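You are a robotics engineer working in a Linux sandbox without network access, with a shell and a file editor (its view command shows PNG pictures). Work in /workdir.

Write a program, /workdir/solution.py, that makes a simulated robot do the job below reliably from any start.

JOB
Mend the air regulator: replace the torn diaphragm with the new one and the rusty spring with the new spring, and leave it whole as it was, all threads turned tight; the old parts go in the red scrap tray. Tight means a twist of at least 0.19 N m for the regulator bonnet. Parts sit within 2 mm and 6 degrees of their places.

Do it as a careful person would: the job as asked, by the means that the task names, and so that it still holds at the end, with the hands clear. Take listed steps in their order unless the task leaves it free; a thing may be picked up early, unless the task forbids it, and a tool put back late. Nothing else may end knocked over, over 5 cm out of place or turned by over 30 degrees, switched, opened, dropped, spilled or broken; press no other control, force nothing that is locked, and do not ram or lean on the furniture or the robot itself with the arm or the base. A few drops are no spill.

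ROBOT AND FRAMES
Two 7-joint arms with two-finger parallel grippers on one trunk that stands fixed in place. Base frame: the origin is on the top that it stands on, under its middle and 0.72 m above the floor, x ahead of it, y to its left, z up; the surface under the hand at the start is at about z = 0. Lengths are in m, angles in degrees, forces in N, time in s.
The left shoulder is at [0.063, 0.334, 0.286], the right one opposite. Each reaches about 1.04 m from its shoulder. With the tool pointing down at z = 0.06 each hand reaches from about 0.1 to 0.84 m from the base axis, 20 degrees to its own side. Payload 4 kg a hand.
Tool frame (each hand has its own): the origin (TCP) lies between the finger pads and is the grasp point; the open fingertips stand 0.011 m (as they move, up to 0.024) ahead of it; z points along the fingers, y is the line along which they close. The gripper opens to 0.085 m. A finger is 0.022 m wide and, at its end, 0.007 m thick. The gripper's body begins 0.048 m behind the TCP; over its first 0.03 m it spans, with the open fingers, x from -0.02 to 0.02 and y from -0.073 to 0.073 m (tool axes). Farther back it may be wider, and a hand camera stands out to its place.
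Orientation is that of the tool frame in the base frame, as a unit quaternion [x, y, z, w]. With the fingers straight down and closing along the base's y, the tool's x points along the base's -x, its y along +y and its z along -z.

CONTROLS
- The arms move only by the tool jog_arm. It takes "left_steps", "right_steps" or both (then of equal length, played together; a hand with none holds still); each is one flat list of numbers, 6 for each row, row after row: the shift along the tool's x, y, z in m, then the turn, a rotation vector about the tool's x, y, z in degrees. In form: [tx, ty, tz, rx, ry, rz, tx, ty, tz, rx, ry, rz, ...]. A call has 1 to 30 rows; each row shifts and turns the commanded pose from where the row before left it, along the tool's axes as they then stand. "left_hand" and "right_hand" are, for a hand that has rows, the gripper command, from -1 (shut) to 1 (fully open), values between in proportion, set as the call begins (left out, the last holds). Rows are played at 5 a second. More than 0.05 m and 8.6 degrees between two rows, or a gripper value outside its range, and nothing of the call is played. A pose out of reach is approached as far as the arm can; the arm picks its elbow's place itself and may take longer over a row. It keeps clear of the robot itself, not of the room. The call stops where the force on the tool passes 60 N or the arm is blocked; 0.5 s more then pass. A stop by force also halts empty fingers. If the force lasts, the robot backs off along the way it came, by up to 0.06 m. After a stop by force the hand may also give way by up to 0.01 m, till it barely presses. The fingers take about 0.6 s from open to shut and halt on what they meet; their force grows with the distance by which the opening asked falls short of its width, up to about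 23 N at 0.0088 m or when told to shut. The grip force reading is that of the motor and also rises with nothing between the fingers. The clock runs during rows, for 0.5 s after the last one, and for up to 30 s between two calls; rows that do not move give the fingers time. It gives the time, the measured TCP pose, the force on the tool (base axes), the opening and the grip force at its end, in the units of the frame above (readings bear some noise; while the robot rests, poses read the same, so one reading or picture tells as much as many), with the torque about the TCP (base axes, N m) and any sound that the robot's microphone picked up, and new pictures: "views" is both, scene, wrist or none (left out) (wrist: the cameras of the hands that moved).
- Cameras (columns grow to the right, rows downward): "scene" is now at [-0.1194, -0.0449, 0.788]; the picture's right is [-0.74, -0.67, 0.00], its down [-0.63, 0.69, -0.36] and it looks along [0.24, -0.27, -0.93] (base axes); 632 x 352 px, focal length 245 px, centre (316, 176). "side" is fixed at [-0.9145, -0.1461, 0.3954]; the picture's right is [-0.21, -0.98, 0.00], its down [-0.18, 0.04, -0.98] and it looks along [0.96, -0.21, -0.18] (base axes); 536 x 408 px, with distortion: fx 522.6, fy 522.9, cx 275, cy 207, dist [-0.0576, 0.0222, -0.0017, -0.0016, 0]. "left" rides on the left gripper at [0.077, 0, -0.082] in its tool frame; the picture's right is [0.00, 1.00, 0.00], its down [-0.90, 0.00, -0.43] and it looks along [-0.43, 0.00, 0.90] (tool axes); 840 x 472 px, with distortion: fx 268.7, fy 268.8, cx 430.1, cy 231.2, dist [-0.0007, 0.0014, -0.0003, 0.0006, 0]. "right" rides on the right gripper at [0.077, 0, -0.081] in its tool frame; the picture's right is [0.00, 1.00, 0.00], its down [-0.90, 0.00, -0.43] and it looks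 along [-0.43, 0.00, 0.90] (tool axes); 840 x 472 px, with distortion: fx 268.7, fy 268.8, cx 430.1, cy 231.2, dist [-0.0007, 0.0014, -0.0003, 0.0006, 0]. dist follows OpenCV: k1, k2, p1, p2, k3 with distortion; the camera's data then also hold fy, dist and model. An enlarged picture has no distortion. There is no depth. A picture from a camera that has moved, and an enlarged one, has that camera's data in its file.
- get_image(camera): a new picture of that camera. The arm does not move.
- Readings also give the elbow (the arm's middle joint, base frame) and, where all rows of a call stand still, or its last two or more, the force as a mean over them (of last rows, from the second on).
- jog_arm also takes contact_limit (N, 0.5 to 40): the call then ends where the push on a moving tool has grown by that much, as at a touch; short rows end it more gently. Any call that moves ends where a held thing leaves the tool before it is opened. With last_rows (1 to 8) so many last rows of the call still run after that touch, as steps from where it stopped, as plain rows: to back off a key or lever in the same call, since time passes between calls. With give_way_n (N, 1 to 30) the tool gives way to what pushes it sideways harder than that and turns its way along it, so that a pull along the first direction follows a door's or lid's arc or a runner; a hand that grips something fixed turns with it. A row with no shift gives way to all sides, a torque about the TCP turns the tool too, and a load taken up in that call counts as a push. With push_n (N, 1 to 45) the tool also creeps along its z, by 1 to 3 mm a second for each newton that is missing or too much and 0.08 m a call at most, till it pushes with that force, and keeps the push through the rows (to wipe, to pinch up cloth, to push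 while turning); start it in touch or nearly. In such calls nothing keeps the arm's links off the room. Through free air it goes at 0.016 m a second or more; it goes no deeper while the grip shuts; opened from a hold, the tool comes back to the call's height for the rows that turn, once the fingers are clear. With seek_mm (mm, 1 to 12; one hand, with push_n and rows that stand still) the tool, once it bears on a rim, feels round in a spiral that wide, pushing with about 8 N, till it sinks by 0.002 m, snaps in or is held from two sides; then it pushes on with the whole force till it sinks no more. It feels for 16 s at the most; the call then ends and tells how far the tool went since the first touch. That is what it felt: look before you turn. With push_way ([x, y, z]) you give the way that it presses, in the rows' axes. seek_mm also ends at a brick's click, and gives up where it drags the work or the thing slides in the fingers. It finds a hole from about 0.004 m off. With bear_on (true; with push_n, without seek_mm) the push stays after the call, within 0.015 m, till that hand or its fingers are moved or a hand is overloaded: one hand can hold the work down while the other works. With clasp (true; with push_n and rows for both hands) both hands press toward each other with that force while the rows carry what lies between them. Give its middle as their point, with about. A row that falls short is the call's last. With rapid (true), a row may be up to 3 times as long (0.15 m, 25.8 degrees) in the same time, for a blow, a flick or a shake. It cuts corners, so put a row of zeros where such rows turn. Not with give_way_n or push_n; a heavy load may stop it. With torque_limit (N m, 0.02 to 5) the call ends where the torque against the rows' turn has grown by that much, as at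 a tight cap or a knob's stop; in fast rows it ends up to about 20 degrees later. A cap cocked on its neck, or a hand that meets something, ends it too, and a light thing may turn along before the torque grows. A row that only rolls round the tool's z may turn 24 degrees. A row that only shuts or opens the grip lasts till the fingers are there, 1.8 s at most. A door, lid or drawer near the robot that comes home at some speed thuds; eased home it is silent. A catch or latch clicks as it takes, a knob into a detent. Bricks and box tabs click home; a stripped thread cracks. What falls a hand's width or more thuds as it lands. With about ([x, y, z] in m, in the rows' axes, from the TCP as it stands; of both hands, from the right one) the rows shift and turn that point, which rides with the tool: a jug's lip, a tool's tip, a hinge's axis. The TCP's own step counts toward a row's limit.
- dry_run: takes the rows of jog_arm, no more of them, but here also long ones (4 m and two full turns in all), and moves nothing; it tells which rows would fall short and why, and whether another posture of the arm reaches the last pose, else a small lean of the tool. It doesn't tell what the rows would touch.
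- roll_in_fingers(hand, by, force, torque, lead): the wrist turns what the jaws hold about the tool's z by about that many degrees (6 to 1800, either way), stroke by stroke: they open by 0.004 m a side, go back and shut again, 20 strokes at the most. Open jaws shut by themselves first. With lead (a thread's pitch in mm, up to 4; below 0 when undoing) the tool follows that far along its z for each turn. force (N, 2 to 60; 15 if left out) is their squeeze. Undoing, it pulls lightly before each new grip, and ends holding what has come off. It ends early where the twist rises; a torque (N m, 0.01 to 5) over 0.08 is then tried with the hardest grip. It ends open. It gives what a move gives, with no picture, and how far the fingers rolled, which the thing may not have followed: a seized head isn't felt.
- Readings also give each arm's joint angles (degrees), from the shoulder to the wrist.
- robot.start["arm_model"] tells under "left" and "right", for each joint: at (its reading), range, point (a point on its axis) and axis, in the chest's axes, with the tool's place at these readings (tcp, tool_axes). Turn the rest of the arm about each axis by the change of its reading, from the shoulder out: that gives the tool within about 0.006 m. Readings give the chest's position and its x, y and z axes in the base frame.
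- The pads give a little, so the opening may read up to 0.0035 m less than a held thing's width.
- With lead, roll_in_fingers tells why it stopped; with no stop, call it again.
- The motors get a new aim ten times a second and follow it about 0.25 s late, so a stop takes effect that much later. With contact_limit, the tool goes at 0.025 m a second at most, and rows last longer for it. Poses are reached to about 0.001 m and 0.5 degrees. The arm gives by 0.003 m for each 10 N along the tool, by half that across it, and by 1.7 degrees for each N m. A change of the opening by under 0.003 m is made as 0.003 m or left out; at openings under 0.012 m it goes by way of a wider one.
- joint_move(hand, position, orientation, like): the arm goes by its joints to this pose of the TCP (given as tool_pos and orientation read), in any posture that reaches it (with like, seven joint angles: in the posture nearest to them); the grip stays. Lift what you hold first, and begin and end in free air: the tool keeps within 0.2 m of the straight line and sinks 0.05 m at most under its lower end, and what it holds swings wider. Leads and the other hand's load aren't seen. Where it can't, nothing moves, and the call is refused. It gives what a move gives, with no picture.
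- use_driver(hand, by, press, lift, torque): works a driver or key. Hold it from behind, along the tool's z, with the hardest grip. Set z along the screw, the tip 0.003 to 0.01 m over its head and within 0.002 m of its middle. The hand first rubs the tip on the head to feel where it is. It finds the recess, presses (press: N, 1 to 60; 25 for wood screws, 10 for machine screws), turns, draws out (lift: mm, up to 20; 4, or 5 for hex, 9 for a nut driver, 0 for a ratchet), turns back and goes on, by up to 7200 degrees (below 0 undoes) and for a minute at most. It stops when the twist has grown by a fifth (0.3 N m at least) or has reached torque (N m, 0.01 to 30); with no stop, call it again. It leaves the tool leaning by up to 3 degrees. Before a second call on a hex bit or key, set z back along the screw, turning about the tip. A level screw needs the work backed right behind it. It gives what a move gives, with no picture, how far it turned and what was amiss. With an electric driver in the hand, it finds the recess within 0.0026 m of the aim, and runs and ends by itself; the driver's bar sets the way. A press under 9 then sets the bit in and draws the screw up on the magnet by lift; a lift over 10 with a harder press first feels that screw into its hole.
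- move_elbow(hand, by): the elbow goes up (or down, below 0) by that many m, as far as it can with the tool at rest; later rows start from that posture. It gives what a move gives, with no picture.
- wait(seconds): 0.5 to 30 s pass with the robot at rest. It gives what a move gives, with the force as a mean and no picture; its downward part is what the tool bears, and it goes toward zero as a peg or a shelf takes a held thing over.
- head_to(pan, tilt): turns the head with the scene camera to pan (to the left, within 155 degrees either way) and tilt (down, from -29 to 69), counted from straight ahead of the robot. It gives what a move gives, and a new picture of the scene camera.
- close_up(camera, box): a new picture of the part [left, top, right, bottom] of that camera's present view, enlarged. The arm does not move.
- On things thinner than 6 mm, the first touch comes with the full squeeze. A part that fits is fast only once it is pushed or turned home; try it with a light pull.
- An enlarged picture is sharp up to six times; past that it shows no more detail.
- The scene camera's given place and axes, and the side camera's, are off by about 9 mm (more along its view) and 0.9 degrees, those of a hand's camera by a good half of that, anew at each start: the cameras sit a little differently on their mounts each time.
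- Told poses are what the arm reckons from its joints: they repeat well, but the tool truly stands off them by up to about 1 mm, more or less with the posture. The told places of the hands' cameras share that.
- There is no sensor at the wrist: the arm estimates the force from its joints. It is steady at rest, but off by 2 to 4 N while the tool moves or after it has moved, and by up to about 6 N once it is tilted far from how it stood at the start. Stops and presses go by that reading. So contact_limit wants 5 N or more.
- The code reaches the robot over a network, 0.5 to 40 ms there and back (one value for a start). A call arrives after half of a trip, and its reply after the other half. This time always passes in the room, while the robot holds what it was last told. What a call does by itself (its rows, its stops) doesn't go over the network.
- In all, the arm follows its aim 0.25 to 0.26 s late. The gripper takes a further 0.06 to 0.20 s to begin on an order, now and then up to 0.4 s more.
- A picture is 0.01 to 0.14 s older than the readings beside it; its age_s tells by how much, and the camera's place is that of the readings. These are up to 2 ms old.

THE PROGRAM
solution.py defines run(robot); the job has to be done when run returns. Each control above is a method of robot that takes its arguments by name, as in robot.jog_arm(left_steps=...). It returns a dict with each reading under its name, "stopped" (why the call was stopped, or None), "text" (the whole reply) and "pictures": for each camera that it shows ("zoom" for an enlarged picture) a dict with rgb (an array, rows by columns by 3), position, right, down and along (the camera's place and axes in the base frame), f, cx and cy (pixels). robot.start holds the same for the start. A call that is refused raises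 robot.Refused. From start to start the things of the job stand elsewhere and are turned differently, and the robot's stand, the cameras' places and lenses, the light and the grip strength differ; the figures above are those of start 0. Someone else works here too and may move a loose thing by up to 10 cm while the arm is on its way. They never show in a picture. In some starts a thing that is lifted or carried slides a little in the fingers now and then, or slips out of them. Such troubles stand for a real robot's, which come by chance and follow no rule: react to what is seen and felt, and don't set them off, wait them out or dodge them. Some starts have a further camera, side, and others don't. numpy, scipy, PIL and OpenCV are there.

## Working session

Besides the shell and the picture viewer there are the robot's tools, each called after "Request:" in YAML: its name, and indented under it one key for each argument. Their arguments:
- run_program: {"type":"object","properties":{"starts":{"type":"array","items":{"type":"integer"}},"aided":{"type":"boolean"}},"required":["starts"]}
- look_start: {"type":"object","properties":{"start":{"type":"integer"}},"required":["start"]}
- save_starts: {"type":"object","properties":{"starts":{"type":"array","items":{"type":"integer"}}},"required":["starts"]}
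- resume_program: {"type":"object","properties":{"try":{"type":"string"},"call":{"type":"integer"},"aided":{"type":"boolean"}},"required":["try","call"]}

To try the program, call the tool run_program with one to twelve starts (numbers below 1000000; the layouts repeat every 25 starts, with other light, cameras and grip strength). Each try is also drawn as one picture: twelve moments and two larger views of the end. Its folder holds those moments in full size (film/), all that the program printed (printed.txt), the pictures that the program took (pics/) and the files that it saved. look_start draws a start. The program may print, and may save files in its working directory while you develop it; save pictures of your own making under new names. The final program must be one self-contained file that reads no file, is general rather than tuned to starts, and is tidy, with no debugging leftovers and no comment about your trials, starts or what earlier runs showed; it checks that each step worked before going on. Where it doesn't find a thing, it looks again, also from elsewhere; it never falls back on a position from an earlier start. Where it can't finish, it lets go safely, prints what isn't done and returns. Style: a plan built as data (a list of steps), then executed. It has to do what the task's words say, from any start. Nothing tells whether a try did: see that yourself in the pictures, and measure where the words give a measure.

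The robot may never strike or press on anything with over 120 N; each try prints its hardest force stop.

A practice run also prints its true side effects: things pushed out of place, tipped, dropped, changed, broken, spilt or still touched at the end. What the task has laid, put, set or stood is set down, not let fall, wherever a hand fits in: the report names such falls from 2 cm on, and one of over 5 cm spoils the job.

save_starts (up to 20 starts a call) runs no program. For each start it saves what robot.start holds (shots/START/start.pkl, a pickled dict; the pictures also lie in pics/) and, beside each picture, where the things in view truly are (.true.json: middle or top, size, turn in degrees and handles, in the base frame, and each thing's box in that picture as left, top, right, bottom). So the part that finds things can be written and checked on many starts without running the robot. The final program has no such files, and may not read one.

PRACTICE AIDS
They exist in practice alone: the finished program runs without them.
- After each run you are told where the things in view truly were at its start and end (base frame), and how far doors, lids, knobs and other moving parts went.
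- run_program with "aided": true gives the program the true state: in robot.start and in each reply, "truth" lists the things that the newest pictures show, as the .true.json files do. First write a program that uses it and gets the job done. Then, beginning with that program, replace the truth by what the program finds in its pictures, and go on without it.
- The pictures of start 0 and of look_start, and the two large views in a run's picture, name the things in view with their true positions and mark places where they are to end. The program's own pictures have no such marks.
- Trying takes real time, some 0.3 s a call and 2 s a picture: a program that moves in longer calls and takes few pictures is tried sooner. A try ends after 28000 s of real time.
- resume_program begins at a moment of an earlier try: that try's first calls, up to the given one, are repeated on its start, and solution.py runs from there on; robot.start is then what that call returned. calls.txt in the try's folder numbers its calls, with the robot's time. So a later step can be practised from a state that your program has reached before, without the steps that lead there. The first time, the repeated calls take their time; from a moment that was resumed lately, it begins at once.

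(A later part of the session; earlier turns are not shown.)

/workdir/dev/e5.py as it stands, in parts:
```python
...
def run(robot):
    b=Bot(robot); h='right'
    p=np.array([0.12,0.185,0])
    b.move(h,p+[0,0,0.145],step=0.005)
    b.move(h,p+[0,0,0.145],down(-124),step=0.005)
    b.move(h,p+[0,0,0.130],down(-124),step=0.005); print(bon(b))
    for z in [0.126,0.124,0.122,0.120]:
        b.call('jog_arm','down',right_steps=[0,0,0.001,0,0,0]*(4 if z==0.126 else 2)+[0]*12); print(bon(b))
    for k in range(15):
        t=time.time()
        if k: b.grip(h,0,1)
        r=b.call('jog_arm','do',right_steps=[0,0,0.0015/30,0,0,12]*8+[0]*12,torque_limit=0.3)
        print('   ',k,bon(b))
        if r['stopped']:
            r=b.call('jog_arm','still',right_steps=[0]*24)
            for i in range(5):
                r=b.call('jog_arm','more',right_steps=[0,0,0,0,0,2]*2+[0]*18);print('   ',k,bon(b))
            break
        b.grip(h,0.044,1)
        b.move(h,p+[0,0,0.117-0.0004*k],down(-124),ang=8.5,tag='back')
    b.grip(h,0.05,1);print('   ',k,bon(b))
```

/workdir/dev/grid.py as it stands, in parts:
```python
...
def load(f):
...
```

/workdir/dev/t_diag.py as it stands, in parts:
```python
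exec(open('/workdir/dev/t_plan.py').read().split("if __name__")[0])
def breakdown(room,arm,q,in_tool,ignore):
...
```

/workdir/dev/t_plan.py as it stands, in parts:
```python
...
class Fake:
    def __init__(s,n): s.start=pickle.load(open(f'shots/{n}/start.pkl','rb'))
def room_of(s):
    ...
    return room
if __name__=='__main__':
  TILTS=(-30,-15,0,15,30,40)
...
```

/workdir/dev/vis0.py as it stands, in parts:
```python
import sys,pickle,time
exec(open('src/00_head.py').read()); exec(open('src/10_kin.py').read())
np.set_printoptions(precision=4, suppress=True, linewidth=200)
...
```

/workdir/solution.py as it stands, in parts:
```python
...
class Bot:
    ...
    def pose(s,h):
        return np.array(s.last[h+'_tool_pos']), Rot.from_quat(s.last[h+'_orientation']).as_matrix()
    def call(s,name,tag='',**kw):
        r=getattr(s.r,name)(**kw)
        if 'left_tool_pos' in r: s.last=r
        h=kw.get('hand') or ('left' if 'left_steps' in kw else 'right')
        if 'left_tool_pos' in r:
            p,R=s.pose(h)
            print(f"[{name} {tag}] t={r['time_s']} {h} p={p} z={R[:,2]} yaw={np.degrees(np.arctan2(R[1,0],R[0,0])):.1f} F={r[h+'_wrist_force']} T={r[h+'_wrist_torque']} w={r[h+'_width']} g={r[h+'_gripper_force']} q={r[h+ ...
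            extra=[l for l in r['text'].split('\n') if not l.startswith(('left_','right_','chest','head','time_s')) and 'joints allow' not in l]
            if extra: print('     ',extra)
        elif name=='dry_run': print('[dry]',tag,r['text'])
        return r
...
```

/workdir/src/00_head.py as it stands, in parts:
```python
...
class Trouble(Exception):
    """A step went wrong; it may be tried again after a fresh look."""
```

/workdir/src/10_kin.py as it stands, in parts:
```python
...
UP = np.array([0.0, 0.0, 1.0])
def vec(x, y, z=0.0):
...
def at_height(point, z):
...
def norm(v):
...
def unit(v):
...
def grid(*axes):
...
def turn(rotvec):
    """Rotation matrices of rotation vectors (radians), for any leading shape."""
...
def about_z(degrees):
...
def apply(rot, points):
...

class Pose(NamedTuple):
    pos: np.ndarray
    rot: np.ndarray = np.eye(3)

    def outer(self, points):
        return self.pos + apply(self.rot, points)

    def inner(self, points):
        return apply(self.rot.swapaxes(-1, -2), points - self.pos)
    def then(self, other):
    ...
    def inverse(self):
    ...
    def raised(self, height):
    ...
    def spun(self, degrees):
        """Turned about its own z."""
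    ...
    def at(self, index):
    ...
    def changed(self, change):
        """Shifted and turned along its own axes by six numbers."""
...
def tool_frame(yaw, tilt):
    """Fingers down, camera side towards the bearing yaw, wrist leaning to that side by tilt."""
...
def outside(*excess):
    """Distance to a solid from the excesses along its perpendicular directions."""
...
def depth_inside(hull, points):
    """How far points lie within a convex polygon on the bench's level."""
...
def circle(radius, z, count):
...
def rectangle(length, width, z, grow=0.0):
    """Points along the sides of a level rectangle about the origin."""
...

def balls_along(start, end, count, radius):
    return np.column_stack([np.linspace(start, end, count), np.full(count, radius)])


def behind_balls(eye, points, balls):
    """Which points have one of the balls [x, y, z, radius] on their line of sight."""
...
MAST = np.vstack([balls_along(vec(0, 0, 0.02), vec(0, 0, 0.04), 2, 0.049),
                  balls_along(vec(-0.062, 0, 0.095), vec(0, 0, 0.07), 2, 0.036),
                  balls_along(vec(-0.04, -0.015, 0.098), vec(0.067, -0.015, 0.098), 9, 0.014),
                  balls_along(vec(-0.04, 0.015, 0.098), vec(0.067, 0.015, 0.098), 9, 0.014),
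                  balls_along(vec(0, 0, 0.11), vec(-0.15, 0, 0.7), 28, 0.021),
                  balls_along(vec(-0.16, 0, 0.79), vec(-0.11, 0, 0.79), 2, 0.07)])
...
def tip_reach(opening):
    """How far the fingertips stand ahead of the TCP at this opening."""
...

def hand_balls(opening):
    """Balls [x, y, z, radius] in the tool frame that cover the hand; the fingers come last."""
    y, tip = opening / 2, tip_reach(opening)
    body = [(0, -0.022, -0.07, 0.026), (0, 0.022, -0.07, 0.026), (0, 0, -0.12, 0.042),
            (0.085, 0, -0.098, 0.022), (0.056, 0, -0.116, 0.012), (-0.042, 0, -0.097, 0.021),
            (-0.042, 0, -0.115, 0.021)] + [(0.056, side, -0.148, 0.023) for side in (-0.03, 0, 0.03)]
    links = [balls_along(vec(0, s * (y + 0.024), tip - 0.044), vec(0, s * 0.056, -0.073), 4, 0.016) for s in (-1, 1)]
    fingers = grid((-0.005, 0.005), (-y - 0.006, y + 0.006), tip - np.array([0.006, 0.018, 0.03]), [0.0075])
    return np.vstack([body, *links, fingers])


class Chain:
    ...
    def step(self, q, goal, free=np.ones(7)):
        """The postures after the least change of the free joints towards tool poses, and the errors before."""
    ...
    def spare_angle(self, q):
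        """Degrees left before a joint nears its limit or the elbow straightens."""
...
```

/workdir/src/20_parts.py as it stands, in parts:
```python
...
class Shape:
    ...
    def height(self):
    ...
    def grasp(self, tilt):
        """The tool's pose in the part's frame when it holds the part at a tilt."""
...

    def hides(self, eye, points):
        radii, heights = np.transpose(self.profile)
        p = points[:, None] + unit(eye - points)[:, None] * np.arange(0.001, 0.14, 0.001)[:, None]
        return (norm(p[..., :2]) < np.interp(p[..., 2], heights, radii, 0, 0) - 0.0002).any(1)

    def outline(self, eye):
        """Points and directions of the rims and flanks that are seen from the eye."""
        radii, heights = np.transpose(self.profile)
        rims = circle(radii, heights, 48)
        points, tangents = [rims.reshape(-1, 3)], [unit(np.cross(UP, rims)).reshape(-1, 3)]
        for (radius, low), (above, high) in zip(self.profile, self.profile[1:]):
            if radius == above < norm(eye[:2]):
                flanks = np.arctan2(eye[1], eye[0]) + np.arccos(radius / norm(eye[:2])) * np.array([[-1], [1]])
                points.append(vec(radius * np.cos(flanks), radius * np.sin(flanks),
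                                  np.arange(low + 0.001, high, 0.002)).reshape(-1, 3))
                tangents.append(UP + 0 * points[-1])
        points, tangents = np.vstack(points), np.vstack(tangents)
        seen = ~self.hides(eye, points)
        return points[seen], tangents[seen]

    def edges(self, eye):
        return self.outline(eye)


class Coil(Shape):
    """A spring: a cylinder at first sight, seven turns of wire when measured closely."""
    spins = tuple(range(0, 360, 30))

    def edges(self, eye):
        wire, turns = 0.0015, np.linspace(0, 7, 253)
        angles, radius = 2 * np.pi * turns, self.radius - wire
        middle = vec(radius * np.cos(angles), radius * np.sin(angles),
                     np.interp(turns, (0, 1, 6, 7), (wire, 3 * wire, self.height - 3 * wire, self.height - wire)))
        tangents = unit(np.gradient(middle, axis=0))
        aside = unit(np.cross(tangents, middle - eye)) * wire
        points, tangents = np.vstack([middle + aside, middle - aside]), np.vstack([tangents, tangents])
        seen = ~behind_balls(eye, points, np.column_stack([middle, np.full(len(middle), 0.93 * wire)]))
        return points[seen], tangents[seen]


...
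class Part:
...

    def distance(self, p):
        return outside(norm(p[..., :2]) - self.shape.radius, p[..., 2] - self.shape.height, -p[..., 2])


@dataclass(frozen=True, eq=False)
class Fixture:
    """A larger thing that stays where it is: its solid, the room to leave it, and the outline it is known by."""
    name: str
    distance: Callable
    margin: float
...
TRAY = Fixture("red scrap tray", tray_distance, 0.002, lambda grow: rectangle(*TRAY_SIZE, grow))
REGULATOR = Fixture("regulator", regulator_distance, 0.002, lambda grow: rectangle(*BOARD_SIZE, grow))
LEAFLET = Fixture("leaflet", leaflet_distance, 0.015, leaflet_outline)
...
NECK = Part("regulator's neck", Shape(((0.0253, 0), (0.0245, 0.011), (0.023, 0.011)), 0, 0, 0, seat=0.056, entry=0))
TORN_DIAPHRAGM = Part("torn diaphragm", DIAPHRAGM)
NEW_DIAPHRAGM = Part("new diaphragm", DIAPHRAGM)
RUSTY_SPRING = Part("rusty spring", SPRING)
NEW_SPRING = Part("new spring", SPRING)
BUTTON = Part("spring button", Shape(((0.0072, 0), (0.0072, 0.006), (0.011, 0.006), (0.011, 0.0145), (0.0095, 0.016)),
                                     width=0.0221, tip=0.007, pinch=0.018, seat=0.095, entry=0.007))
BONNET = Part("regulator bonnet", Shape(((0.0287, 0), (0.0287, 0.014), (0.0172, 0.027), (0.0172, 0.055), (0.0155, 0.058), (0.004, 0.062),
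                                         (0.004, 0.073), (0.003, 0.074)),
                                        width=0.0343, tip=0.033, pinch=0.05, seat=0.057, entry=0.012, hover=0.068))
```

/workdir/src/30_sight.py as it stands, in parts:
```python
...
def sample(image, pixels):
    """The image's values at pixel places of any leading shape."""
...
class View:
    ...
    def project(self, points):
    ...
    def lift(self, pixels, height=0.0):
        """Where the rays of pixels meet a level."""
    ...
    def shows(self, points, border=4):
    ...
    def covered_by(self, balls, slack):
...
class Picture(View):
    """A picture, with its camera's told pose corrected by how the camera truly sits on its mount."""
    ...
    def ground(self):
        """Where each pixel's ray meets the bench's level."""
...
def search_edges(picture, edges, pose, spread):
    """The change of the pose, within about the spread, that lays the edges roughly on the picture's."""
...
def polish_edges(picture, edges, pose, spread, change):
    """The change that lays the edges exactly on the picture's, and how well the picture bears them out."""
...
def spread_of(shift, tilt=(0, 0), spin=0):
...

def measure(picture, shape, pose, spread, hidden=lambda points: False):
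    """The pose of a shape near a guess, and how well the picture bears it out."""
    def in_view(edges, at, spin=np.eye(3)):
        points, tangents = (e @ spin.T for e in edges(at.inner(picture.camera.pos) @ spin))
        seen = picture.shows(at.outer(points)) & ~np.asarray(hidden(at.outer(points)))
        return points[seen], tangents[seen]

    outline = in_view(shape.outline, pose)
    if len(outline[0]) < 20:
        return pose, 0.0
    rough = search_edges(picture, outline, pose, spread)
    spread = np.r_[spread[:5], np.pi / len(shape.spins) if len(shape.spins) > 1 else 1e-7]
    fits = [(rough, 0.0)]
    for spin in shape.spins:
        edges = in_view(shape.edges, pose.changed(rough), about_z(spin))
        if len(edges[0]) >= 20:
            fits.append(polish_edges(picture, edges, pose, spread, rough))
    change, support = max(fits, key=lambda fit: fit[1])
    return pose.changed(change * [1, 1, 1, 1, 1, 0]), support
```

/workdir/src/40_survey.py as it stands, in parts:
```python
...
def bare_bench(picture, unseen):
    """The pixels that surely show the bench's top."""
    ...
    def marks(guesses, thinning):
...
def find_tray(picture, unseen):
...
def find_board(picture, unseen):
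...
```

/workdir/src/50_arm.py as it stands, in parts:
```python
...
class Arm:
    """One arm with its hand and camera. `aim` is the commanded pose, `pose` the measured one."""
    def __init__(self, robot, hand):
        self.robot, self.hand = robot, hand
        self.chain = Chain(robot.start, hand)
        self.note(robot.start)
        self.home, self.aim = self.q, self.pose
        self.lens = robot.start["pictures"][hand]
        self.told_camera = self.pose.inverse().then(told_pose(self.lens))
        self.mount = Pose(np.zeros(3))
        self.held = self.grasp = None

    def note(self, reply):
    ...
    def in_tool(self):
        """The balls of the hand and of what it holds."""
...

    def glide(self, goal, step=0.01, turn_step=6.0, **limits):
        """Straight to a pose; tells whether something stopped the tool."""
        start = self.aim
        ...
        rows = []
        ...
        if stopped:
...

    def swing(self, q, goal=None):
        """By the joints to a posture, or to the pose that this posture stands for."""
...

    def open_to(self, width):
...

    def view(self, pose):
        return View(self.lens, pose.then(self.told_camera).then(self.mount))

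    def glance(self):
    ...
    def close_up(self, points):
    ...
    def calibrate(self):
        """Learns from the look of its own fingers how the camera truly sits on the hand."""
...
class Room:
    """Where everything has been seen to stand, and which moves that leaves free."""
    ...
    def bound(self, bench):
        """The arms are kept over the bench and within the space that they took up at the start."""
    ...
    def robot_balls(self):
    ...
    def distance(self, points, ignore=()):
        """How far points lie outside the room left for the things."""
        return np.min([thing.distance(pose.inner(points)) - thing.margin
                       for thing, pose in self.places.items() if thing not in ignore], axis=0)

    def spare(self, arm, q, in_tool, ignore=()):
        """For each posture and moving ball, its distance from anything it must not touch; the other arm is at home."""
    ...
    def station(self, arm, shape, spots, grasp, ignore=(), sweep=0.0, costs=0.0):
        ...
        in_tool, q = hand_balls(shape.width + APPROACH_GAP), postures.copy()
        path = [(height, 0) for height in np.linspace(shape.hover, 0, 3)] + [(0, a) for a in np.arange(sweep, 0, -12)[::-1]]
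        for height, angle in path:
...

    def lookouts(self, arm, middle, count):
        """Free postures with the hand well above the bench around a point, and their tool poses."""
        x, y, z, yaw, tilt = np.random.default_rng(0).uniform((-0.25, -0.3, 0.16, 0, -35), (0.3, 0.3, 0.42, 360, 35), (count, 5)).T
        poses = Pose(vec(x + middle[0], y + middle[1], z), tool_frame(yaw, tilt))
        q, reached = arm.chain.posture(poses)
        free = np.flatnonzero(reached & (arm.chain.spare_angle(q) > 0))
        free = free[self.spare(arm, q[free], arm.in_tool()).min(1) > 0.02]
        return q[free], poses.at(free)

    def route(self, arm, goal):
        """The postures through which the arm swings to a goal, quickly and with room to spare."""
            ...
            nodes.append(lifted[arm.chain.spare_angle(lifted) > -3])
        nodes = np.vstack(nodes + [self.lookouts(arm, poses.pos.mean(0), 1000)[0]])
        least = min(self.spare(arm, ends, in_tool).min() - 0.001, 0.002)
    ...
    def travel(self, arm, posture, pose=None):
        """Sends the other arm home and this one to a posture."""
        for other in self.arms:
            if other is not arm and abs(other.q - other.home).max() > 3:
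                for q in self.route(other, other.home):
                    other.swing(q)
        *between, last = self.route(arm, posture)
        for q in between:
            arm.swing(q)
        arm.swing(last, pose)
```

```bash
cd /workdir && python - <<'EOF'
s=open('src/10_kin.py').read()
s=s.replace('''def balls_along(''','''def behind_solid(eye, points, distance, step=0.001):
    """Which points have a solid, given by its distance function, on their line of sight."""
    steps = np.minimum(np.arange(1, 100) * step, norm(eye - points)[:, None])
    return (distance(points[:, None] + unit(eye - points)[:, None] * steps[..., None]) < 0).any(1)


def balls_along(''')
s=s.replace('''def hand_balls(''','''def finger_distance(p, opening):
    back, out = tip_reach(opening) - p[..., 2], abs(p[..., 1]) - opening / 2
    return outside(abs(p[..., 0]) - 0.012, -out - 0.0005, out - np.interp(back, (0.004, 0.03), (0.008, 0.03)), -back - 0.0005)


def hand_balls(''')
open('src/10_kin.py','w').write(s)

s=open('src/20_parts.py').read()
a=s.index('    def hides('); b=s.index('    def outline(')
s=s[:a]+'''    def distance(self, p):
        """Below zero within the profile."""
        radii, heights = np.transpose(self.profile)
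        return norm(p[..., :2]) - np.interp(p[..., 2], heights, radii, 0, 0) + 0.0002

    def bounds(self, slack):
        return circle(np.full(2, self.radius + slack), np.array([-slack, self.height + slack]), 12).reshape(-1, 3)

'''+s[b:]
s=s.replace('def outline(self, eye):','def edges(self, eye):').replace('~self.hides(eye, points)','~behind_solid(eye, points, self.distance)')
s=s.replace('''
    def edges(self, eye):
        return self.outline(eye)
''','')
s=s.replace('"""A spring: a cylinder at first sight, seven turns of wire when measured closely."""','"""A spring of seven turns of wire."""').replace('range(0, 360, 30)','range(0, 360, 45)')
open('src/20_parts.py','w').write(s)

s=open('src/30_sight.py').read()
a=s.index('def measure(')
s=s[:a]+'''def measure(picture, shape, pose, spread, hidden):
    """The pose of a shape near a guess, and how well the picture bears it out."""
    def in_view(at, spin):
        points, tangents = (apply(about_z(spin), e) for e in shape.edges(at.spun(spin).inner(picture.camera.pos)))
        seen = picture.shows(at.outer(points)) & ~hidden(at.outer(points))
        return points[seen], tangents[seen]

    spread = np.r_[spread[:5], 2 / len(shape.spins) if len(shape.spins) > 1 else 1e-7]
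    fits = [(np.zeros(6), 0.0)]
    for spin in shape.spins:
        edges = in_view(pose, spin)
        if len(edges[0]) >= 20:
            rough = search_edges(picture, edges, pose, spread)
            edges = in_view(pose.changed(rough * [1, 1, 1, 1, 1, 0]), spin)
            if len(edges[0]) >= 20:
                fits.append(polish_edges(picture, edges, pose, spread, rough))
    change, support = max(fits, key=lambda fit: fit[1])
    found = pose.changed(change)
    return Pose(found.pos, nearest_turn(pose.rot, found.rot[:, 2])), support


'''
open('src/30_sight.py','w').write(s)
s=open('src/10_kin.py').read()
s=s.replace('''class Pose(''','''def nearest_turn(rot, axis):
    """The rotation nearest to rot whose z lies along an axis."""
    hinge = np.cross(rot[:, 2], axis)
    return turn(unit(hinge) * np.arctan2(norm(hinge), rot[:, 2] @ axis)) @ rot


class Pose(''')
open('src/10_kin.py','w').write(s)

s=open('src/40_survey.py').read()
s+='''

def blobs(picture, unseen, height):
    """Where small things stand out from the bench, taking their middles to lie at a height."""
    mask = cv2.morphologyEx(((picture.foreign > 0.5) & ~unseen).astype(np.uint8), cv2.MORPH_OPEN, np.ones((3, 3), np.uint8))
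    _, _, stats, middles = cv2.connectedComponentsWithStats(mask)
    spots = picture.lift(middles, height)
    scale = picture.scale(spots)
    return spots[(stats[:, cv2.CC_STAT_AREA] > (0.011 * scale) ** 2) & (stats[:, 2:4].max(1) < 0.13 * scale)]


'''
open('src/40_survey.py','w').write(s)

s=open('src/50_arm.py').read()
a=s.index('    def glide('); b=s.index('    def swing(')
s=s[:a]+'''    def follow(self, path, count, **limits):
        """Plays a path, a function from 0..1 to poses, in so many rows; tells whether something stopped the tool."""
        rows = []
        for goal in zip(*path(np.linspace(0, 1, count + 1)[1:])):
            way = self.aim.inverse().then(Pose(*goal))
            row = np.r_[way.pos.round(4), Rotation.from_matrix(way.rot).as_rotvec(degrees=True).round(2)]
            self.aim = self.aim.changed(np.r_[row[:3], np.radians(row[3:])])
            rows += row.tolist()
        stopped = self.note(self.robot.jog_arm(**{f"{self.hand}_steps": rows}, **limits))
        if stopped:
            poses = path(np.linspace(0, 1, 500))
            self.aim = poses.at((norm(poses.pos - self.pose.pos) + 0.03 * norm(poses.rot - self.pose.rot).sum(1)).argmin())
        if norm(self.aim.pos - self.pose.pos) > 0.008:
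            self.aim = self.pose
            raise Trouble(f"the {self.hand} arm did not follow")
        return bool(stopped)

    def glide(self, goal, step=0.01, **limits):
        start = self.aim
        shift, rotvec = goal.pos - start.pos, Rotation.from_matrix(start.rot.T @ goal.rot).as_rotvec()
        count = int(np.clip(np.ceil(max(norm(shift) / step, norm(rotvec) / 0.1)), 1, 30))
        return self.follow(lambda t: Pose(start.pos + shift * t[:, None], start.rot @ turn(rotvec * t[:, None])), count, **limits)

    def twist(self, axis, degrees, rise=0.0, step=8.0, **limits):
        """Turns the tool about an upright axis, anticlockwise as seen from above."""
        start = Pose(self.aim.pos - axis, self.aim.rot)
        return self.follow(lambda t: Pose(axis + UP * rise * t[:, None], about_z(degrees * t)).then(start),
                           int(np.clip(np.ceil(abs(degrees) / step), 1, 30)), **limits)

'''+s[b:]
s=s.replace('''    def view(self, pose):''','''    def holds(self, part):
        return abs(self.width - part.shape.width) < 0.003

    def hides(self, eye, points):
        return behind_solid(self.pose.inner(eye), self.pose.inner(points), lambda p: finger_distance(p, self.width))

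    def view(self, pose):''')
s=s.replace('''path = [(height, 0) for height in np.linspace(shape.hover, 0, 3)] + [(0, a) for a in np.arange(sweep, 0, -12)[::-1]]''',
'''path = [(height, 0) for height in np.linspace(shape.hover, 0, 3)] + [(0, sweep * i / 8) for i in range(1, 9) if sweep]''')
s=s.replace('''    def route(self''','''    def lookout(self, points, weights, ignore):
        """The arm and posture whose camera sees most of the points, and how well it sees each."""
        options = []
        for arm in self.arms:
            other = np.vstack([MAST] + [other.balls(other.home) for other in self.arms if other is not arm])
            postures = np.vstack([arm.q, self.lookouts(arm, np.average(points, 0, weights), 300)])
            for q, pose, balls in zip(postures, zip(*arm.chain.pose(postures)), arm.balls(postures)):
                view = arm.view(Pose(*pose))
                eye = view.camera.pos
                quality = (view.shows(points, 30) * np.clip((unit(eye - points)[:, 2] - 0.55) / 0.3, 0, 1)
                           * np.clip((0.6 - norm(eye - points)) / 0.2, 0, 1))
                if quality @ weights > 0.3 * max([mark for mark, *_ in options], default=0):
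                    seen = np.flatnonzero(quality)
                    quality[seen] *= ~(behind_balls(eye, points[seen], np.vstack([other, balls]))
                                       | behind_solid(eye, points[seen], lambda p: self.distance(p[:, ::3], ignore), 0.004))
                    options.append((quality @ weights * (1 if (q == arm.q).all() else 0.9 - abs(q - arm.q).max() / 2000), arm, q, quality))
        return max(options, key=lambda option: option[0])[1:]

    def route(self''')
s=s.replace('''        """Free postures with the hand well above the bench around a point, and their tool poses."""''','''        """Free postures with the hand well above the bench around a point."""''')
s=s.replace('''        poses = Pose(vec(x + middle[0], y + middle[1], z), tool_frame(yaw, tilt))
        q, reached = arm.chain.posture(poses)
        free = np.flatnonzero(reached & (arm.chain.spare_angle(q) > 0))
        free = free[self.spare(arm, q[free], arm.in_tool()).min(1) > 0.02]
        return q[free], poses.at(free)
''','''        q, reached = arm.chain.posture(Pose(vec(x + middle[0], y + middle[1], z), tool_frame(yaw, tilt)))
        q = q[reached & (arm.chain.spare_angle(q) > 0)]
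        return q[self.spare(arm, q, arm.in_tool()).min(1) > 0.025]
''').replace('1000)[0]])','1000)])')
s=s.replace('''        """Sends the other arm home and this one to a posture."""
        for other in self.arms:
            if other is not arm and abs(other.q - other.home).max() > 3:
                for q in self.route(other, other.home):
                    other.swing(q)
        *between, last = self.route(arm, posture)
        for q in between:
            arm.swing(q)
        arm.swing(last, pose)
''','''        """Sends the other arm home and this one to a posture."""
        for mover, goal, goal_pose in [(other, other.home, None) for other in self.arms if other is not arm] + [(arm, posture, pose)]:
            if abs(mover.q - goal).max() > 2 or goal_pose:
                *between, last = self.route(mover, goal)
                for q in between:
                    mover.swing(q)
                mover.swing(last, goal_pose)
''')
s=s.replace('''        return np.min([thing.distance(pose.inner(points)) - thing.margin
                       for thing, pose in self.places.items() if thing not in ignore], axis=0)''','''        return np.min([points[..., 2] * 0 + 1] + [thing.distance(pose.inner(points)) - thing.margin
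                                                  for thing, pose in self.places.items() if thing not in ignore], axis=0)''')
open('src/50_arm.py','w').write(s)
EOF
cat > src/60_job.py <<'EOF'
# --------------------------------------------------------------------------- the job

TILTS = (0, 10, -10, 20, -20, 30, -30, 40)
SURE = 0.2
GUARD = 10


class Mechanic:
    """The steps of the job. Each checks its result, raises Trouble if that is wrong, and can then be begun again."""

    def __init__(self, robot):
        self.robot = robot
        self.arms = [Arm(robot, "left"), Arm(robot, "right")]
        self.room = Room(self.arms)
        self.places = self.room.places
        self.bare = None

    # ---- looking

    def calibrate_cameras(self):
        for arm in self.arms:
            if arm.calibrate() < 0.4:
                raise Trouble(f"the {arm.hand} camera does not show its fingers clearly")

    def map_bench(self):
        for pan in (0, -40, 40):
            picture = Picture(self.robot.head_to(pan=pan, tilt=69)["pictures"]["scene"], Pose(np.zeros(3)))
            unseen = picture.covered_by(self.room.robot_balls(), 0.003)
            self.bare = picture.ground[bare_bench(picture, unseen)]
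            unseen |= ~picture.area_of(self.bare)
            for fixture, find in ((TRAY, find_tray), (REGULATOR, find_board), (LEAFLET, find_leaflet)):
                pose = find(picture, unseen)
                if pose:
                    self.places[fixture] = pose
                    unseen |= self.area_of(picture, fixture, 0.01)
            if REGULATOR in self.places:
                return self.room.bound(self.bare)
        raise Trouble("the regulator is not to be seen")

    def area_of(self, picture, thing, slack):
        if isinstance(thing, Part):
            return picture.area_of(self.places[thing].outer(thing.shape.bounds(slack)))
        rim = thing.outline(slack)
        area = picture.area_of(self.places[thing].outer(np.vstack([rim, at_height(rim, 0)])))
        if thing is REGULATOR:
            area |= picture.area_of(self.places[thing].outer(np.vstack([rectangle(0.14, 0.08, z, slack) for z in (0, 0.06)])))
        return area

    def unseen_in(self, picture, but):
        """The pixels that show the robot, the things already known, or no part of the bench."""
        unseen = picture.covered_by(self.room.robot_balls(), 0) | (depth_inside(self.room.bench, picture.ground) < -0.02)
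        for thing in self.places.keys() - but:
            unseen |= self.area_of(picture, thing, thing.margin)
        return unseen

    def search(self, thing, points, weights, recognise):
        """Looks from ever new places at the points where a thing may be, until it is recognised."""
        for _ in range(6):
            arm, posture, quality = self.room.lookout(points, weights, {thing})
            self.room.travel(arm, posture)
            if recognise(arm, arm.glance()):
                return
            weights = weights * (1 - 0.9 * quality)
        raise Trouble(f"the {thing.name} is not to be seen")

    def bench_spots(self, near, reach):
        spots = near + grid(*[np.arange(-reach, reach, 0.02)] * 2, [0])
        return spots[(norm(spots - near) < reach) & (depth_inside(self.room.bench, spots) > 0)]

    def locate_regulator(self):
        """Measures the board and the bonnet, and corrects what the head camera saw by the difference."""
        rough = self.places[REGULATOR]

        def recognise(arm, picture):
            board = find_board(picture, picture.covered_by(self.room.robot_balls(), 0) | (norm(picture.ground - rough.pos) > 0.16))
            bonnet = board and self.measure(arm, BONNET, board.raised(BONNET.shape.seat), spread_of([0.003, 0.006, 0.0005]))
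            if not bonnet:
                return False
            shift = board.pos - rough.pos
            self.places.update({thing: Pose(pose.pos + shift, pose.rot) for thing, pose in self.places.items()})
            self.places[REGULATOR] = board.spun(180 * (board.inner(bonnet.pos)[1] > 0))
            self.bare = self.bare + shift
            self.room.bound(self.bare)
            for part in (NECK, TORN_DIAPHRAGM, RUSTY_SPRING, BUTTON, BONNET):
                self.places[part] = Pose(at_height(bonnet.pos, part.shape.seat))
            return True

        points = rough.outer(np.vstack([REGULATOR.outline(0.02), rectangle(0.06, 0.06, 0.1)]))
        self.search(REGULATOR, points, np.ones(len(points)), recognise)

    def locate_tray(self):
        def recognise(arm, picture):
            unseen = picture.covered_by(self.room.robot_balls(), 0)
            tray = find_tray(picture, unseen)
            if tray:
                self.places[TRAY] = tray
            return tray and sample((~unseen).astype(np.float32), picture.project(tray.outer(TRAY.outline(0)))).mean() > 0.8

        if TRAY in self.places:
            points = self.places[TRAY].outer(TRAY.outline(0.02))
        else:
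            points = self.bench_spots(self.places[REGULATOR].pos, 0.5)
        self.search(TRAY, points, np.ones(len(points)), recognise)

    def locate(self, part):
        """Finds a part that stands on the bench."""
        known = part in self.places
        near = at_height(self.places.pop(part).pos if known else self.places[REGULATOR].pos, 0)

        def recognise(arm, picture):
            spots = blobs(picture, self.unseen_in(picture, set()), part.shape.height / 2)
            for spot in sorted(spots[norm(spots - near) < 0.45], key=lambda spot: norm(spot - near))[:6]:
                pose = self.measure(arm, part, Pose(at_height(spot, 0)), spread_of([0.004, 0.004, 0.0003]))
                if pose:
                    self.places[part] = pose
                    return True
            return False

        points = self.bench_spots(near, 0.35)
        points = points[self.room.distance(points + 0.005 * UP) > 0.01] + 0.01 * UP
        self.search(part, points, np.exp(-(norm(points - near) / (0.1 if known else 0.2)) ** 2), recognise)

    def measure(self, arm, part, guess, spread, picture=None):
        """The pose of a part near a guess, as the hand's camera sees it, or None."""
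        picture = picture or arm.close_up(guess.outer(part.shape.bounds(0.003 + 2 * spread[:3].max())))
        eye = picture.camera.pos

        def hidden(points):
            if arm.held in (None, part):
                return arm.hides(eye, points)
            held = arm.pose.then(arm.grasp.inverse())
            return arm.hides(eye, points) | behind_solid(held.inner(eye), held.inner(points), arm.held.distance)

        pose, support = measure(picture, part.shape, guess, spread, hidden)
        return pose if support > SURE else None

    # ---- handling

    def stack(self, place):
        """The parts that stand on top of each other at a place."""
        return {thing for thing, pose in self.places.items() if isinstance(thing, Part) and norm((pose.pos - place.pos)[:2]) < 0.008}

    def seat(self, part):
        return Pose(at_height(self.places[NECK].pos, part.shape.seat))

    def free_spots(self, part):
        """Places on the bare bench near the regulator, well away from everything, and how unwelcome each is."""
        middle = at_height(self.places[NECK].pos, 0)
        spots = self.bench_spots(middle, 0.4)
        seen = cdist(spots, self.bare[::5]).min(1) < 0.015
        robot = self.room.robot_balls()
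        room = np.min([self.room.distance(spots + 0.01 * UP, {part}), (cdist(spots, robot[:, :3]) - robot[:, 3]).min(1),
                       depth_inside(self.room.bench, spots)], axis=0) - part.shape.radius
        costs = norm(spots - middle) / 0.5 + np.maximum(0.07 - room, 0) / 0.03
        best = [i for i in np.argsort(costs) if seen[i] and room[i] > 0.015][:60:3]
        return [Pose(spot) for spot in spots[best]], costs[best] - costs[best[0]]

    def tray_spots(self, part):
        spots = self.places[TRAY].outer(grid((-0.02, 0, 0.02), (-0.04, -0.02, 0, 0.02, 0.04), [TRAY_FLOOR]))
        room = self.room.distance(spots + 0.005 * UP, {part}) - part.shape.radius
        return [Pose(spot) for spot in spots[room > 0.008]], np.maximum(0.025 - room[room > 0.008], 0) / 0.03

    def approach(self, station, shape):
        self.room.travel(station.arm, station.posture, station.spot.then(station.grasp).raised(shape.hover))

    def choose(self, part, onward=None, sweep=0.0, tilts=TILTS):
        """The station at which to take a part, such that the same grasp serves for where it goes next."""
        place, options = self.places[part], []
        for arm in self.arms:
            for tilt in tilts:
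                station = self.room.station(arm, part.shape, [place], part.shape.grasp(tilt), self.stack(place), sweep)
                mark = min(station.mark, onward(arm, station.grasp).mark) if onward and station.mark > 0 else station.mark
                options.append(station._replace(mark=mark * np.exp(-abs(tilt - 5) / 60)))
        best = max(options, key=lambda station: station.mark)
        if best.mark <= 0:
            raise Trouble(f"no hand can get at the {part.name}")
        return best

    def take(self, part, station):
        """Comes down on a part and shuts the fingers on it."""
        arm, shape = station.arm, part.shape
        arm.open_to(shape.width + APPROACH_GAP)
        self.approach(station, shape)
        place = self.measure(arm, part, station.spot, spread_of([0.002, 0.002, 0.0005]))
        if not place:
            if NECK not in self.stack(station.spot):
                self.locate(part)
            raise Trouble(f"the {part.name} is not where it was")
        self.places[part] = place
        goal = place.then(station.grasp)
        arm.glide(goal.raised(shape.hover * 0.8))
        if arm.glide(goal, step=0.005, contact_limit=GUARD):
            raise Trouble(f"the fingers met something over the {part.name}")
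        arm.open_to(0)
        if not arm.holds(part):
            arm.open_to(shape.width + APPROACH_GAP)
            raise Trouble(f"the fingers missed the {part.name}")
        offset = arm.pose.inner(place.pos + UP * shape.pinch)[1] * arm.pose.rot[:, 1]
        arm.held, arm.grasp = part, Pose(place.pos - offset, place.rot).inverse().then(arm.pose)
        return arm

    def fetch(self, part, onward, tilts=TILTS):
        """The arm that holds the part, lifted; it takes the part first if need be."""
        arm = next((arm for arm in self.arms if arm.held is part), None)
        if not arm:
            arm = self.take(part, self.choose(part, onward, tilts=tilts))
            del self.places[part]
            arm.glide(arm.aim.raised(part.shape.hover), step=0.005)
        self.check_hold(arm)
        return arm

    def check_hold(self, arm):
        part = arm.held
        if not arm.holds(part):
            self.places[part] = arm.pose.then(arm.grasp.inverse())
            arm.held = None
            self.locate(part)
            raise Trouble(f"the {part.name} slipped from the fingers")

    def bring(self, part, onward, tilts=TILTS):
        """Carries a part over its goal and measures how it then sits in the fingers."""
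        arm = self.fetch(part, onward, tilts)
        station = onward(arm, arm.grasp)
        if station.mark <= 0:
            raise Trouble(f"the hand cannot bring the {part.name} to its place")
        self.approach(station, part.shape)
        self.check_hold(arm)
        guess = arm.pose.then(arm.grasp.inverse())
        held = self.measure(arm, part, guess, spread_of([0.0015, 0.0002, 0.002], (0.3, 2)))
        if held:
            arm.grasp = held.inverse().then(arm.pose)
        return arm, station.spot

    def lower(self, arm, spot, entry):
        """Feels the held part down onto a spot; gives the height that it stays above it."""
        goal = spot.then(arm.grasp)
        arm.glide(goal.raised(arm.held.shape.hover * 0.8))
        if not arm.glide(goal.raised(entry + 0.006), step=0.005, contact_limit=GUARD):
            goal = Pose(goal.pos + at_height(goal.pos - arm.pose.pos, 0) / 2, goal.rot)
            arm.glide(goal.raised(entry + 0.003))
            arm.glide(goal.raised(-0.004), step=0.001, contact_limit=5)
        return arm.pose.pos[2] - goal.pos[2]

    def release(self, arm):
        part, place = arm.held, arm.pose.then(arm.grasp.inverse())
        arm.open_to(part.shape.width + APPROACH_GAP)
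        arm.held, self.places[part] = None, place
        arm.glide(arm.aim.raised(part.shape.hover))
        return place

    def put_down(self, part, spots, costs):
        arm, spot = self.bring(part, lambda arm, grasp: self.room.station(arm, part.shape, spots, grasp, {part}, costs=costs))
        if self.lower(arm, spot, 0) > 0.004:
            raise Trouble(f"something is in the way under the {part.name}")
        self.release(arm)
        self.places[part] = self.measure(arm, part, spot, spread_of([0.002, 0.002, 0.0005]))
        if not self.places[part]:
            self.places[part] = spot
            self.locate(part)

    def lay_aside(self, part):
        self.put_down(part, *self.free_spots(part))

    def scrap(self, part):
        self.put_down(part, *self.tray_spots(part))

    def set_on(self, part, sweep=0.0):
        """Brings a part down into the regulator; gives its arm and the height left above its seat."""
        ignore = self.stack(self.places[NECK]) | {part}
        arm, spot = self.bring(part, lambda arm, grasp: self.room.station(arm, part.shape, [self.seat(part)], grasp, ignore, sweep))
        neck = self.measure(arm, NECK, self.places[NECK], spread_of([0.001, 0.001, 0.0005]))
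        if neck:
            self.places[NECK] = neck
        return arm, self.lower(arm, Pose(self.seat(part).pos, spot.rot), part.shape.entry)

    def fit(self, part):
        arm, left = self.set_on(part)
        if left > 0.002:
            raise Trouble(f"the {part.name} does not go home")
        self.release(arm)
        pose = self.measure(arm, part, self.seat(part), spread_of([0.001, 0.001, 0.001], (1.5, 1.5)))

    def stroke(self, arm, degrees, **limits):
        """Turns the held bonnet along its thread."""
        axis = arm.aim.then(arm.grasp.inverse()).pos
        return arm.twist(axis, degrees, degrees / 360 * THREAD_PITCH, **limits)

    def regrip(self, arm, degrees):
        arm.open_to(BONNET.shape.width + APPROACH_GAP)
        arm.twist(arm.aim.then(arm.grasp.inverse()).pos, degrees)
        arm.open_to(0)

    def unscrew(self):
        arm = self.take(BONNET, self.choose(BONNET, sweep=STROKE))
        for count in range(1, 25):
            self.stroke(arm, STROKE)
            if count >= 13:
                start = arm.aim
                if not arm.glide(start.raised(0.012), step=0.002, contact_limit=7):
                    del self.places[BONNET]
                    arm.glide(start.raised(BONNET.shape.hover), step=0.005)
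                    return
                arm.glide(start)
            self.regrip(arm, -STROKE)
        raise Trouble("the bonnet does not come off")

    def screw_on(self):
        arm, left = self.set_on(BONNET, -STROKE)
        for count in range(24):
            if self.stroke(arm, -STROKE, torque_limit=0.3):
                break
            self.regrip(arm, STROKE)
        self.release(arm)

    def withdraw(self):
        for arm in self.arms:
            self.room.travel(arm, arm.home)

    def back_off(self):
        """After a trouble: lifts each hand that stands low."""
        for arm in self.arms:
            if self.room.spare(arm, arm.q[None], arm.in_tool()).min() < 0:
                arm.glide(arm.aim.raised(0.05))


PLAN = [
    ("calibrate the hand cameras", Mechanic.calibrate_cameras),
    ("map the bench", Mechanic.map_bench),
    ("locate the regulator", Mechanic.locate_regulator),
    ("locate the scrap tray", Mechanic.locate_tray),
    ("locate the new diaphragm", Mechanic.locate, NEW_DIAPHRAGM),
    ("locate the new spring", Mechanic.locate, NEW_SPRING),
    ("unscrew the bonnet", Mechanic.unscrew),
    ("lay the bonnet aside", Mechanic.lay_aside, BONNET),
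    ("lay the spring button aside", Mechanic.lay_aside, BUTTON),
    ("scrap the rusty spring", Mechanic.scrap, RUSTY_SPRING),
    ("scrap the torn diaphragm", Mechanic.scrap, TORN_DIAPHRAGM),
    ("fit the new diaphragm", Mechanic.fit, NEW_DIAPHRAGM),
    ("fit the new spring", Mechanic.fit, NEW_SPRING),
    ("put the spring button back", Mechanic.fit, BUTTON),
    ("screw the bonnet on tight", Mechanic.screw_on),
    ("take the hands away", Mechanic.withdraw),
]
ATTEMPTS = 3


def run(robot):
    mechanic = Mechanic(robot)
    for index, (words, step, *arguments) in enumerate(PLAN):
        for _ in range(ATTEMPTS):
            try:
                step(mechanic, *arguments)
                print(f"Done: {words}.")
                break
            except (Trouble, robot.Refused) as trouble:
                print(f"Trouble while trying to {words}: {trouble}.")
                mechanic.back_off()
        else:
            print("Not done: " + "; ".join(words for words, *_ in PLAN[index:]) + ".")
            return
EOF
cat > dev/logger.py <<'EOF'


# ======================= development logging (never part of the final program)
import pickle, time, os
np.set_printoptions(precision=4, suppress=True, linewidth=220)
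_run, _measure, _mm = run, measure, Mechanic.measure
LOG = dict(truth={}, t=0, n=0, calls=0)
def _tr(name):
    t = LOG['truth'].get(name)
    return t and f"{t.get('centre') or t.get('top')} z{t['foot_top_z']} yaw{t['yaw']} tilt{t['tilt']} @{t['t']:.0f}"
class Proxy:
    def __init__(s, r): s.r = r; s.start = r.start; s.Refused = r.Refused; s.see(r.start)
    def see(s, r):
        LOG['t'] = r.get('time_s', LOG['t'])
        for t in r.get('truth', []): LOG['truth'][t['name']] = dict(t, t=LOG['t'])
    def __getattr__(s, name):
        def call(**kw):
            r = getattr(s.r, name)(**kw); s.see(r); LOG['calls'] += 1
            if name in ('close_up', 'get_image'): LOG['raw'] = list(r['pictures'].values())[0]; return r
            h = kw.get('hand') or ('left' if 'left_steps' in kw else 'right')
            extra = [l for l in r['text'].split('\n') if not l.startswith(('left_', 'right_', 'chest', 'head', 'time_s', 'truth')) and 'joints allow' not in l and l.strip()]
            opts = {k: round(v, 3) for k, v in kw.items() if isinstance(v, (int, float))}
            st = np.reshape(kw.get(h + '_steps', [0] * 6), (-1, 6))
            R = Rotation.from_quat(r[h + '_orientation']).as_matrix()
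            print(f"  #{LOG['calls']} {r['time_s']:.1f} {name[:5]} {h[0]} n{len(st)} {opts} p={np.array(r[h+'_tool_pos'])} yaw={np.degrees(np.arctan2(R[0,1],-R[1,1])):.1f} tilt={np.degrees(np.arctan2(-R[2,0],-R[2,2])):.1f} F={r[h+'_wrist_force']} T={r[h+'_wrist_torque']} w={r[h+'_width']} g={r[h+'_gripper_force']}"
                  + (f" q={r[h+'_joint angles']}" if name == 'joint_move' else '') + (f" STOP {r['stopped']}" if r['stopped'] else ''), *extra)
            return r
        return call
def measure(picture, shape, pose, spread, hidden):
    LOG['m'] = _measure(picture, shape, pose, spread, hidden); return LOG['m']
def _logged(self, arm, part, guess, spread, *a, **k):
    t0 = time.process_time(); out = _mm(self, arm, part, guess, spread, *a, **k); pose, sup = LOG['m']
    name = 'regulator bonnet' if part is NECK else part.name; t = LOG['truth'].get(name); err = ''
    if part is NECK and 'axis' in LOG: err = (pose.pos - LOG['axis']) * 1000
    elif t:
        c = np.array(t.get('centre') or t['top']); H = dict(diap=.018, spri=.035, butt=.016, bonn=.074)[name.split()[-1][:4]]
        if part is BONNET and 'axis' not in LOG: LOG['axis'] = at_height(c, .056)
        err = (pose.outer(UP * H / 2) - at_height(c, np.mean(t['foot_top_z']))) * 1000
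    print(f"  M{LOG['n']} {part.name}{' HELD' if arm.held is part else ''} sup={sup:.2f} {'ok' if out else 'NO'} pos={pose.pos} tilt={np.degrees(np.arccos(min(pose.rot[2,2],1))):.1f} moved={((pose.pos-guess.pos)*1000).round(1)} err={np.round(err,1) if len(err) else ''} truth={_tr(name) if part is not NECK else ''} cpu={time.process_time()-t0:.1f}")
    raw = dict(LOG['raw']); raw['rgb'] = cv2.imencode('.png', raw['rgb'])[1]
    with open('measures.pkl', 'ab') as f:
        pickle.dump(dict(n=LOG['n'], t=LOG['t'], raw=raw, mount=tuple(arm.mount), pose=tuple(arm.pose), width=arm.width, hand=arm.hand, held=arm.held and arm.held.name, grasp=arm.grasp and tuple(arm.grasp),
                         part=part.name, guess=tuple(guess), spread=spread, found=tuple(pose), support=sup, truth=dict(LOG['truth']), axis=LOG.get('axis')), f)
    LOG['n'] += 1
    return out
Mechanic.measure = _logged
_ch = Mechanic.choose
def _choose(self, part, *a, **k):
    s = _ch(self, part, *a, **k); print(f"  CHOOSE {part.name} {s.arm.hand} mark={s.mark:.2f} tilt={np.degrees(np.arctan2(-s.grasp.rot[2,0],-s.grasp.rot[2,2])):.0f}"); return s
Mechanic.choose = _choose
def run(robot):
    try: _run(Proxy(robot))
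    finally:
        for n in LOG['truth']: print('END', n, _tr(n))
        print('\n' * 600)
EOF
cat > build.sh <<'EOF'
#!/bin/bash
cd /workdir; python - "$@" <<'PY'
import glob,sys
s='\n\n\n'.join(open(f).read().strip('\n') for f in sorted(glob.glob('src/*.py')))+'\n'
for f in sys.argv[1:]: s+=open(f).read()
open('solution.py','w').write(s); compile(s,'solution.py','exec'); print(len(s.split('\n')),'lines')
PY
EOF
chmod +x build.sh; sed -i "s/print('\\\\n' \* 600)/print(' ' * 2100)/" dev/logger.py; ./build.sh dev/logger.py; tail -3 solution.py
cat > dev/fake.py <<'EOF'
# kinematic stand-in for checking the program's logic and routes without the simulator
exec(open('/workdir/dev/t_plan.py').read().split("if __name__")[0])
class Sim:
    Refused=KeyError
    def __init__(s,n):
        s.start=pickle.load(open(f'shots/{n}/start.pkl','rb')); s.r=dict(s.start,stopped=None); s.t=0; s.swings=0
    def jog_arm(s,**k):
        h='left' if 'left_steps' in k else 'right'; arm=[a for a in s.m.arms if a.hand==h][0]; rows=np.reshape(k[h+'_steps'],(-1,6))
        assert norm(rows[:,:3]).max()<=.05 and norm(rows[:,3:]).max()<=8.6 and len(rows)<=30
        p=arm.pose; q=arm.q[None]
        for w in rows:
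            p=p.changed(np.r_[w[:3],np.radians(w[3:])])
            for _ in range(3): q,e=arm.chain.step(q,Pose(p.pos[None],p.rot[None]))
        s.t+=.5+.2*len(rows); s.set(h,p,q[0])
        if h+'_hand' in k: s.r[h+'_width']=(k[h+'_hand']+1)/2*.085 or s.w
        return dict(s.r,stopped='torque' if 'torque_limit' in k and s.bump() else None)
    def bump(s): s.k=getattr(s,'k',0)+1; return s.k>12
    def set(s,h,p,q): s.r.update({h+'_tool_pos':p.pos,h+'_orientation':Rotation.from_matrix(p.rot).as_quat(),h+'_joint angles':q})
    def joint_move(s,hand,position,orientation,like):
        s.t+=abs(np.array(like)-s.r[hand+'_joint angles']).max()/19+.7; s.swings+=1
        s.set(hand,Pose(np.array(position),Rotation.from_quat(orientation).as_matrix()),np.array(like)); return s.r
    def wait(s,seconds): return s.r
def play(n):
    sim=Sim(n); m=sim.m=Mechanic(sim); room=room_of(n); m.places.update(room.places); pic=room.pic
    m.bare=pic.ground[bare_bench(pic,pic.covered_by(room.robot_balls(),0.003))]; m.room.bound(m.bare)
    for p in (NECK,TORN_DIAPHRAGM,RUSTY_SPRING,BUTTON,BONNET): m.places[p]=room.axis.raised(p.shape.seat)
    def meas(arm,part,guess,*a,**k): sim.w=part.shape.width; return guess
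    m.measure=meas; ch=m.choose; marks=[]
    def choose(part,*a,**k):
        s=ch(part,*a,**k); marks.append(f"{s.arm.hand[0]}{np.degrees(np.arctan2(-s.grasp.rot[2,0],-s.grasp.rot[2,2])):.0f}:{s.mark:.2f}"); return s
    m.choose=choose; t0=time.time()
    for words,step,*a in PLAN[6:]:
        try: step(m,*a)
        except Trouble as e: print('   TROUBLE',words,e); break
    print(n,*marks,f"sim {sim.t:.0f}s swings {sim.swings} cpu {time.time()-t0:.0f}")
if __name__=='__main__':
    for n in map(int,sys.argv[1:]) if len(sys.argv)>1 else range(25): play(n)
EOF
python dev/fake.py 0 3 17 5 9
```

```text
1316 lines
    finally:
        for n in LOG['truth']: print('END', n, _tr(n))
        print(' ' * 2100)
   TROUBLE take the hands away the left arm has no free way
0 l20:0.35 l10:0.86 l30:0.57 r40:0.33 l-30:0.53 l10:0.88 l10:0.76 l40:0.30 sim 426s swings 35 cpu 18
3 r10:0.71 r10:0.88 r10:0.87 r10:0.69 r20:0.67 r10:0.90 r10:0.91 r10:0.88 sim 382s swings 25 cpu 9
   TROUBLE lay the spring button aside the right arm has no free way
17 l10:0.33 r20:0.50 sim 137s swings 10 cpu 10
   TROUBLE take the hands away the left arm has no free way
5 r40:0.22 l10:0.77 l30:0.56 l20:0.47 l10:0.52 l10:0.81 l10:0.87 l40:0.30 sim 437s swings 34 cpu 30
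9 l-20:0.64 l10:0.87 l20:0.70 r30:0.44 l-0:0.87 l10:0.37 l10:0.89 l-20:0.57 sim 414s swings 34 cpu 16
```

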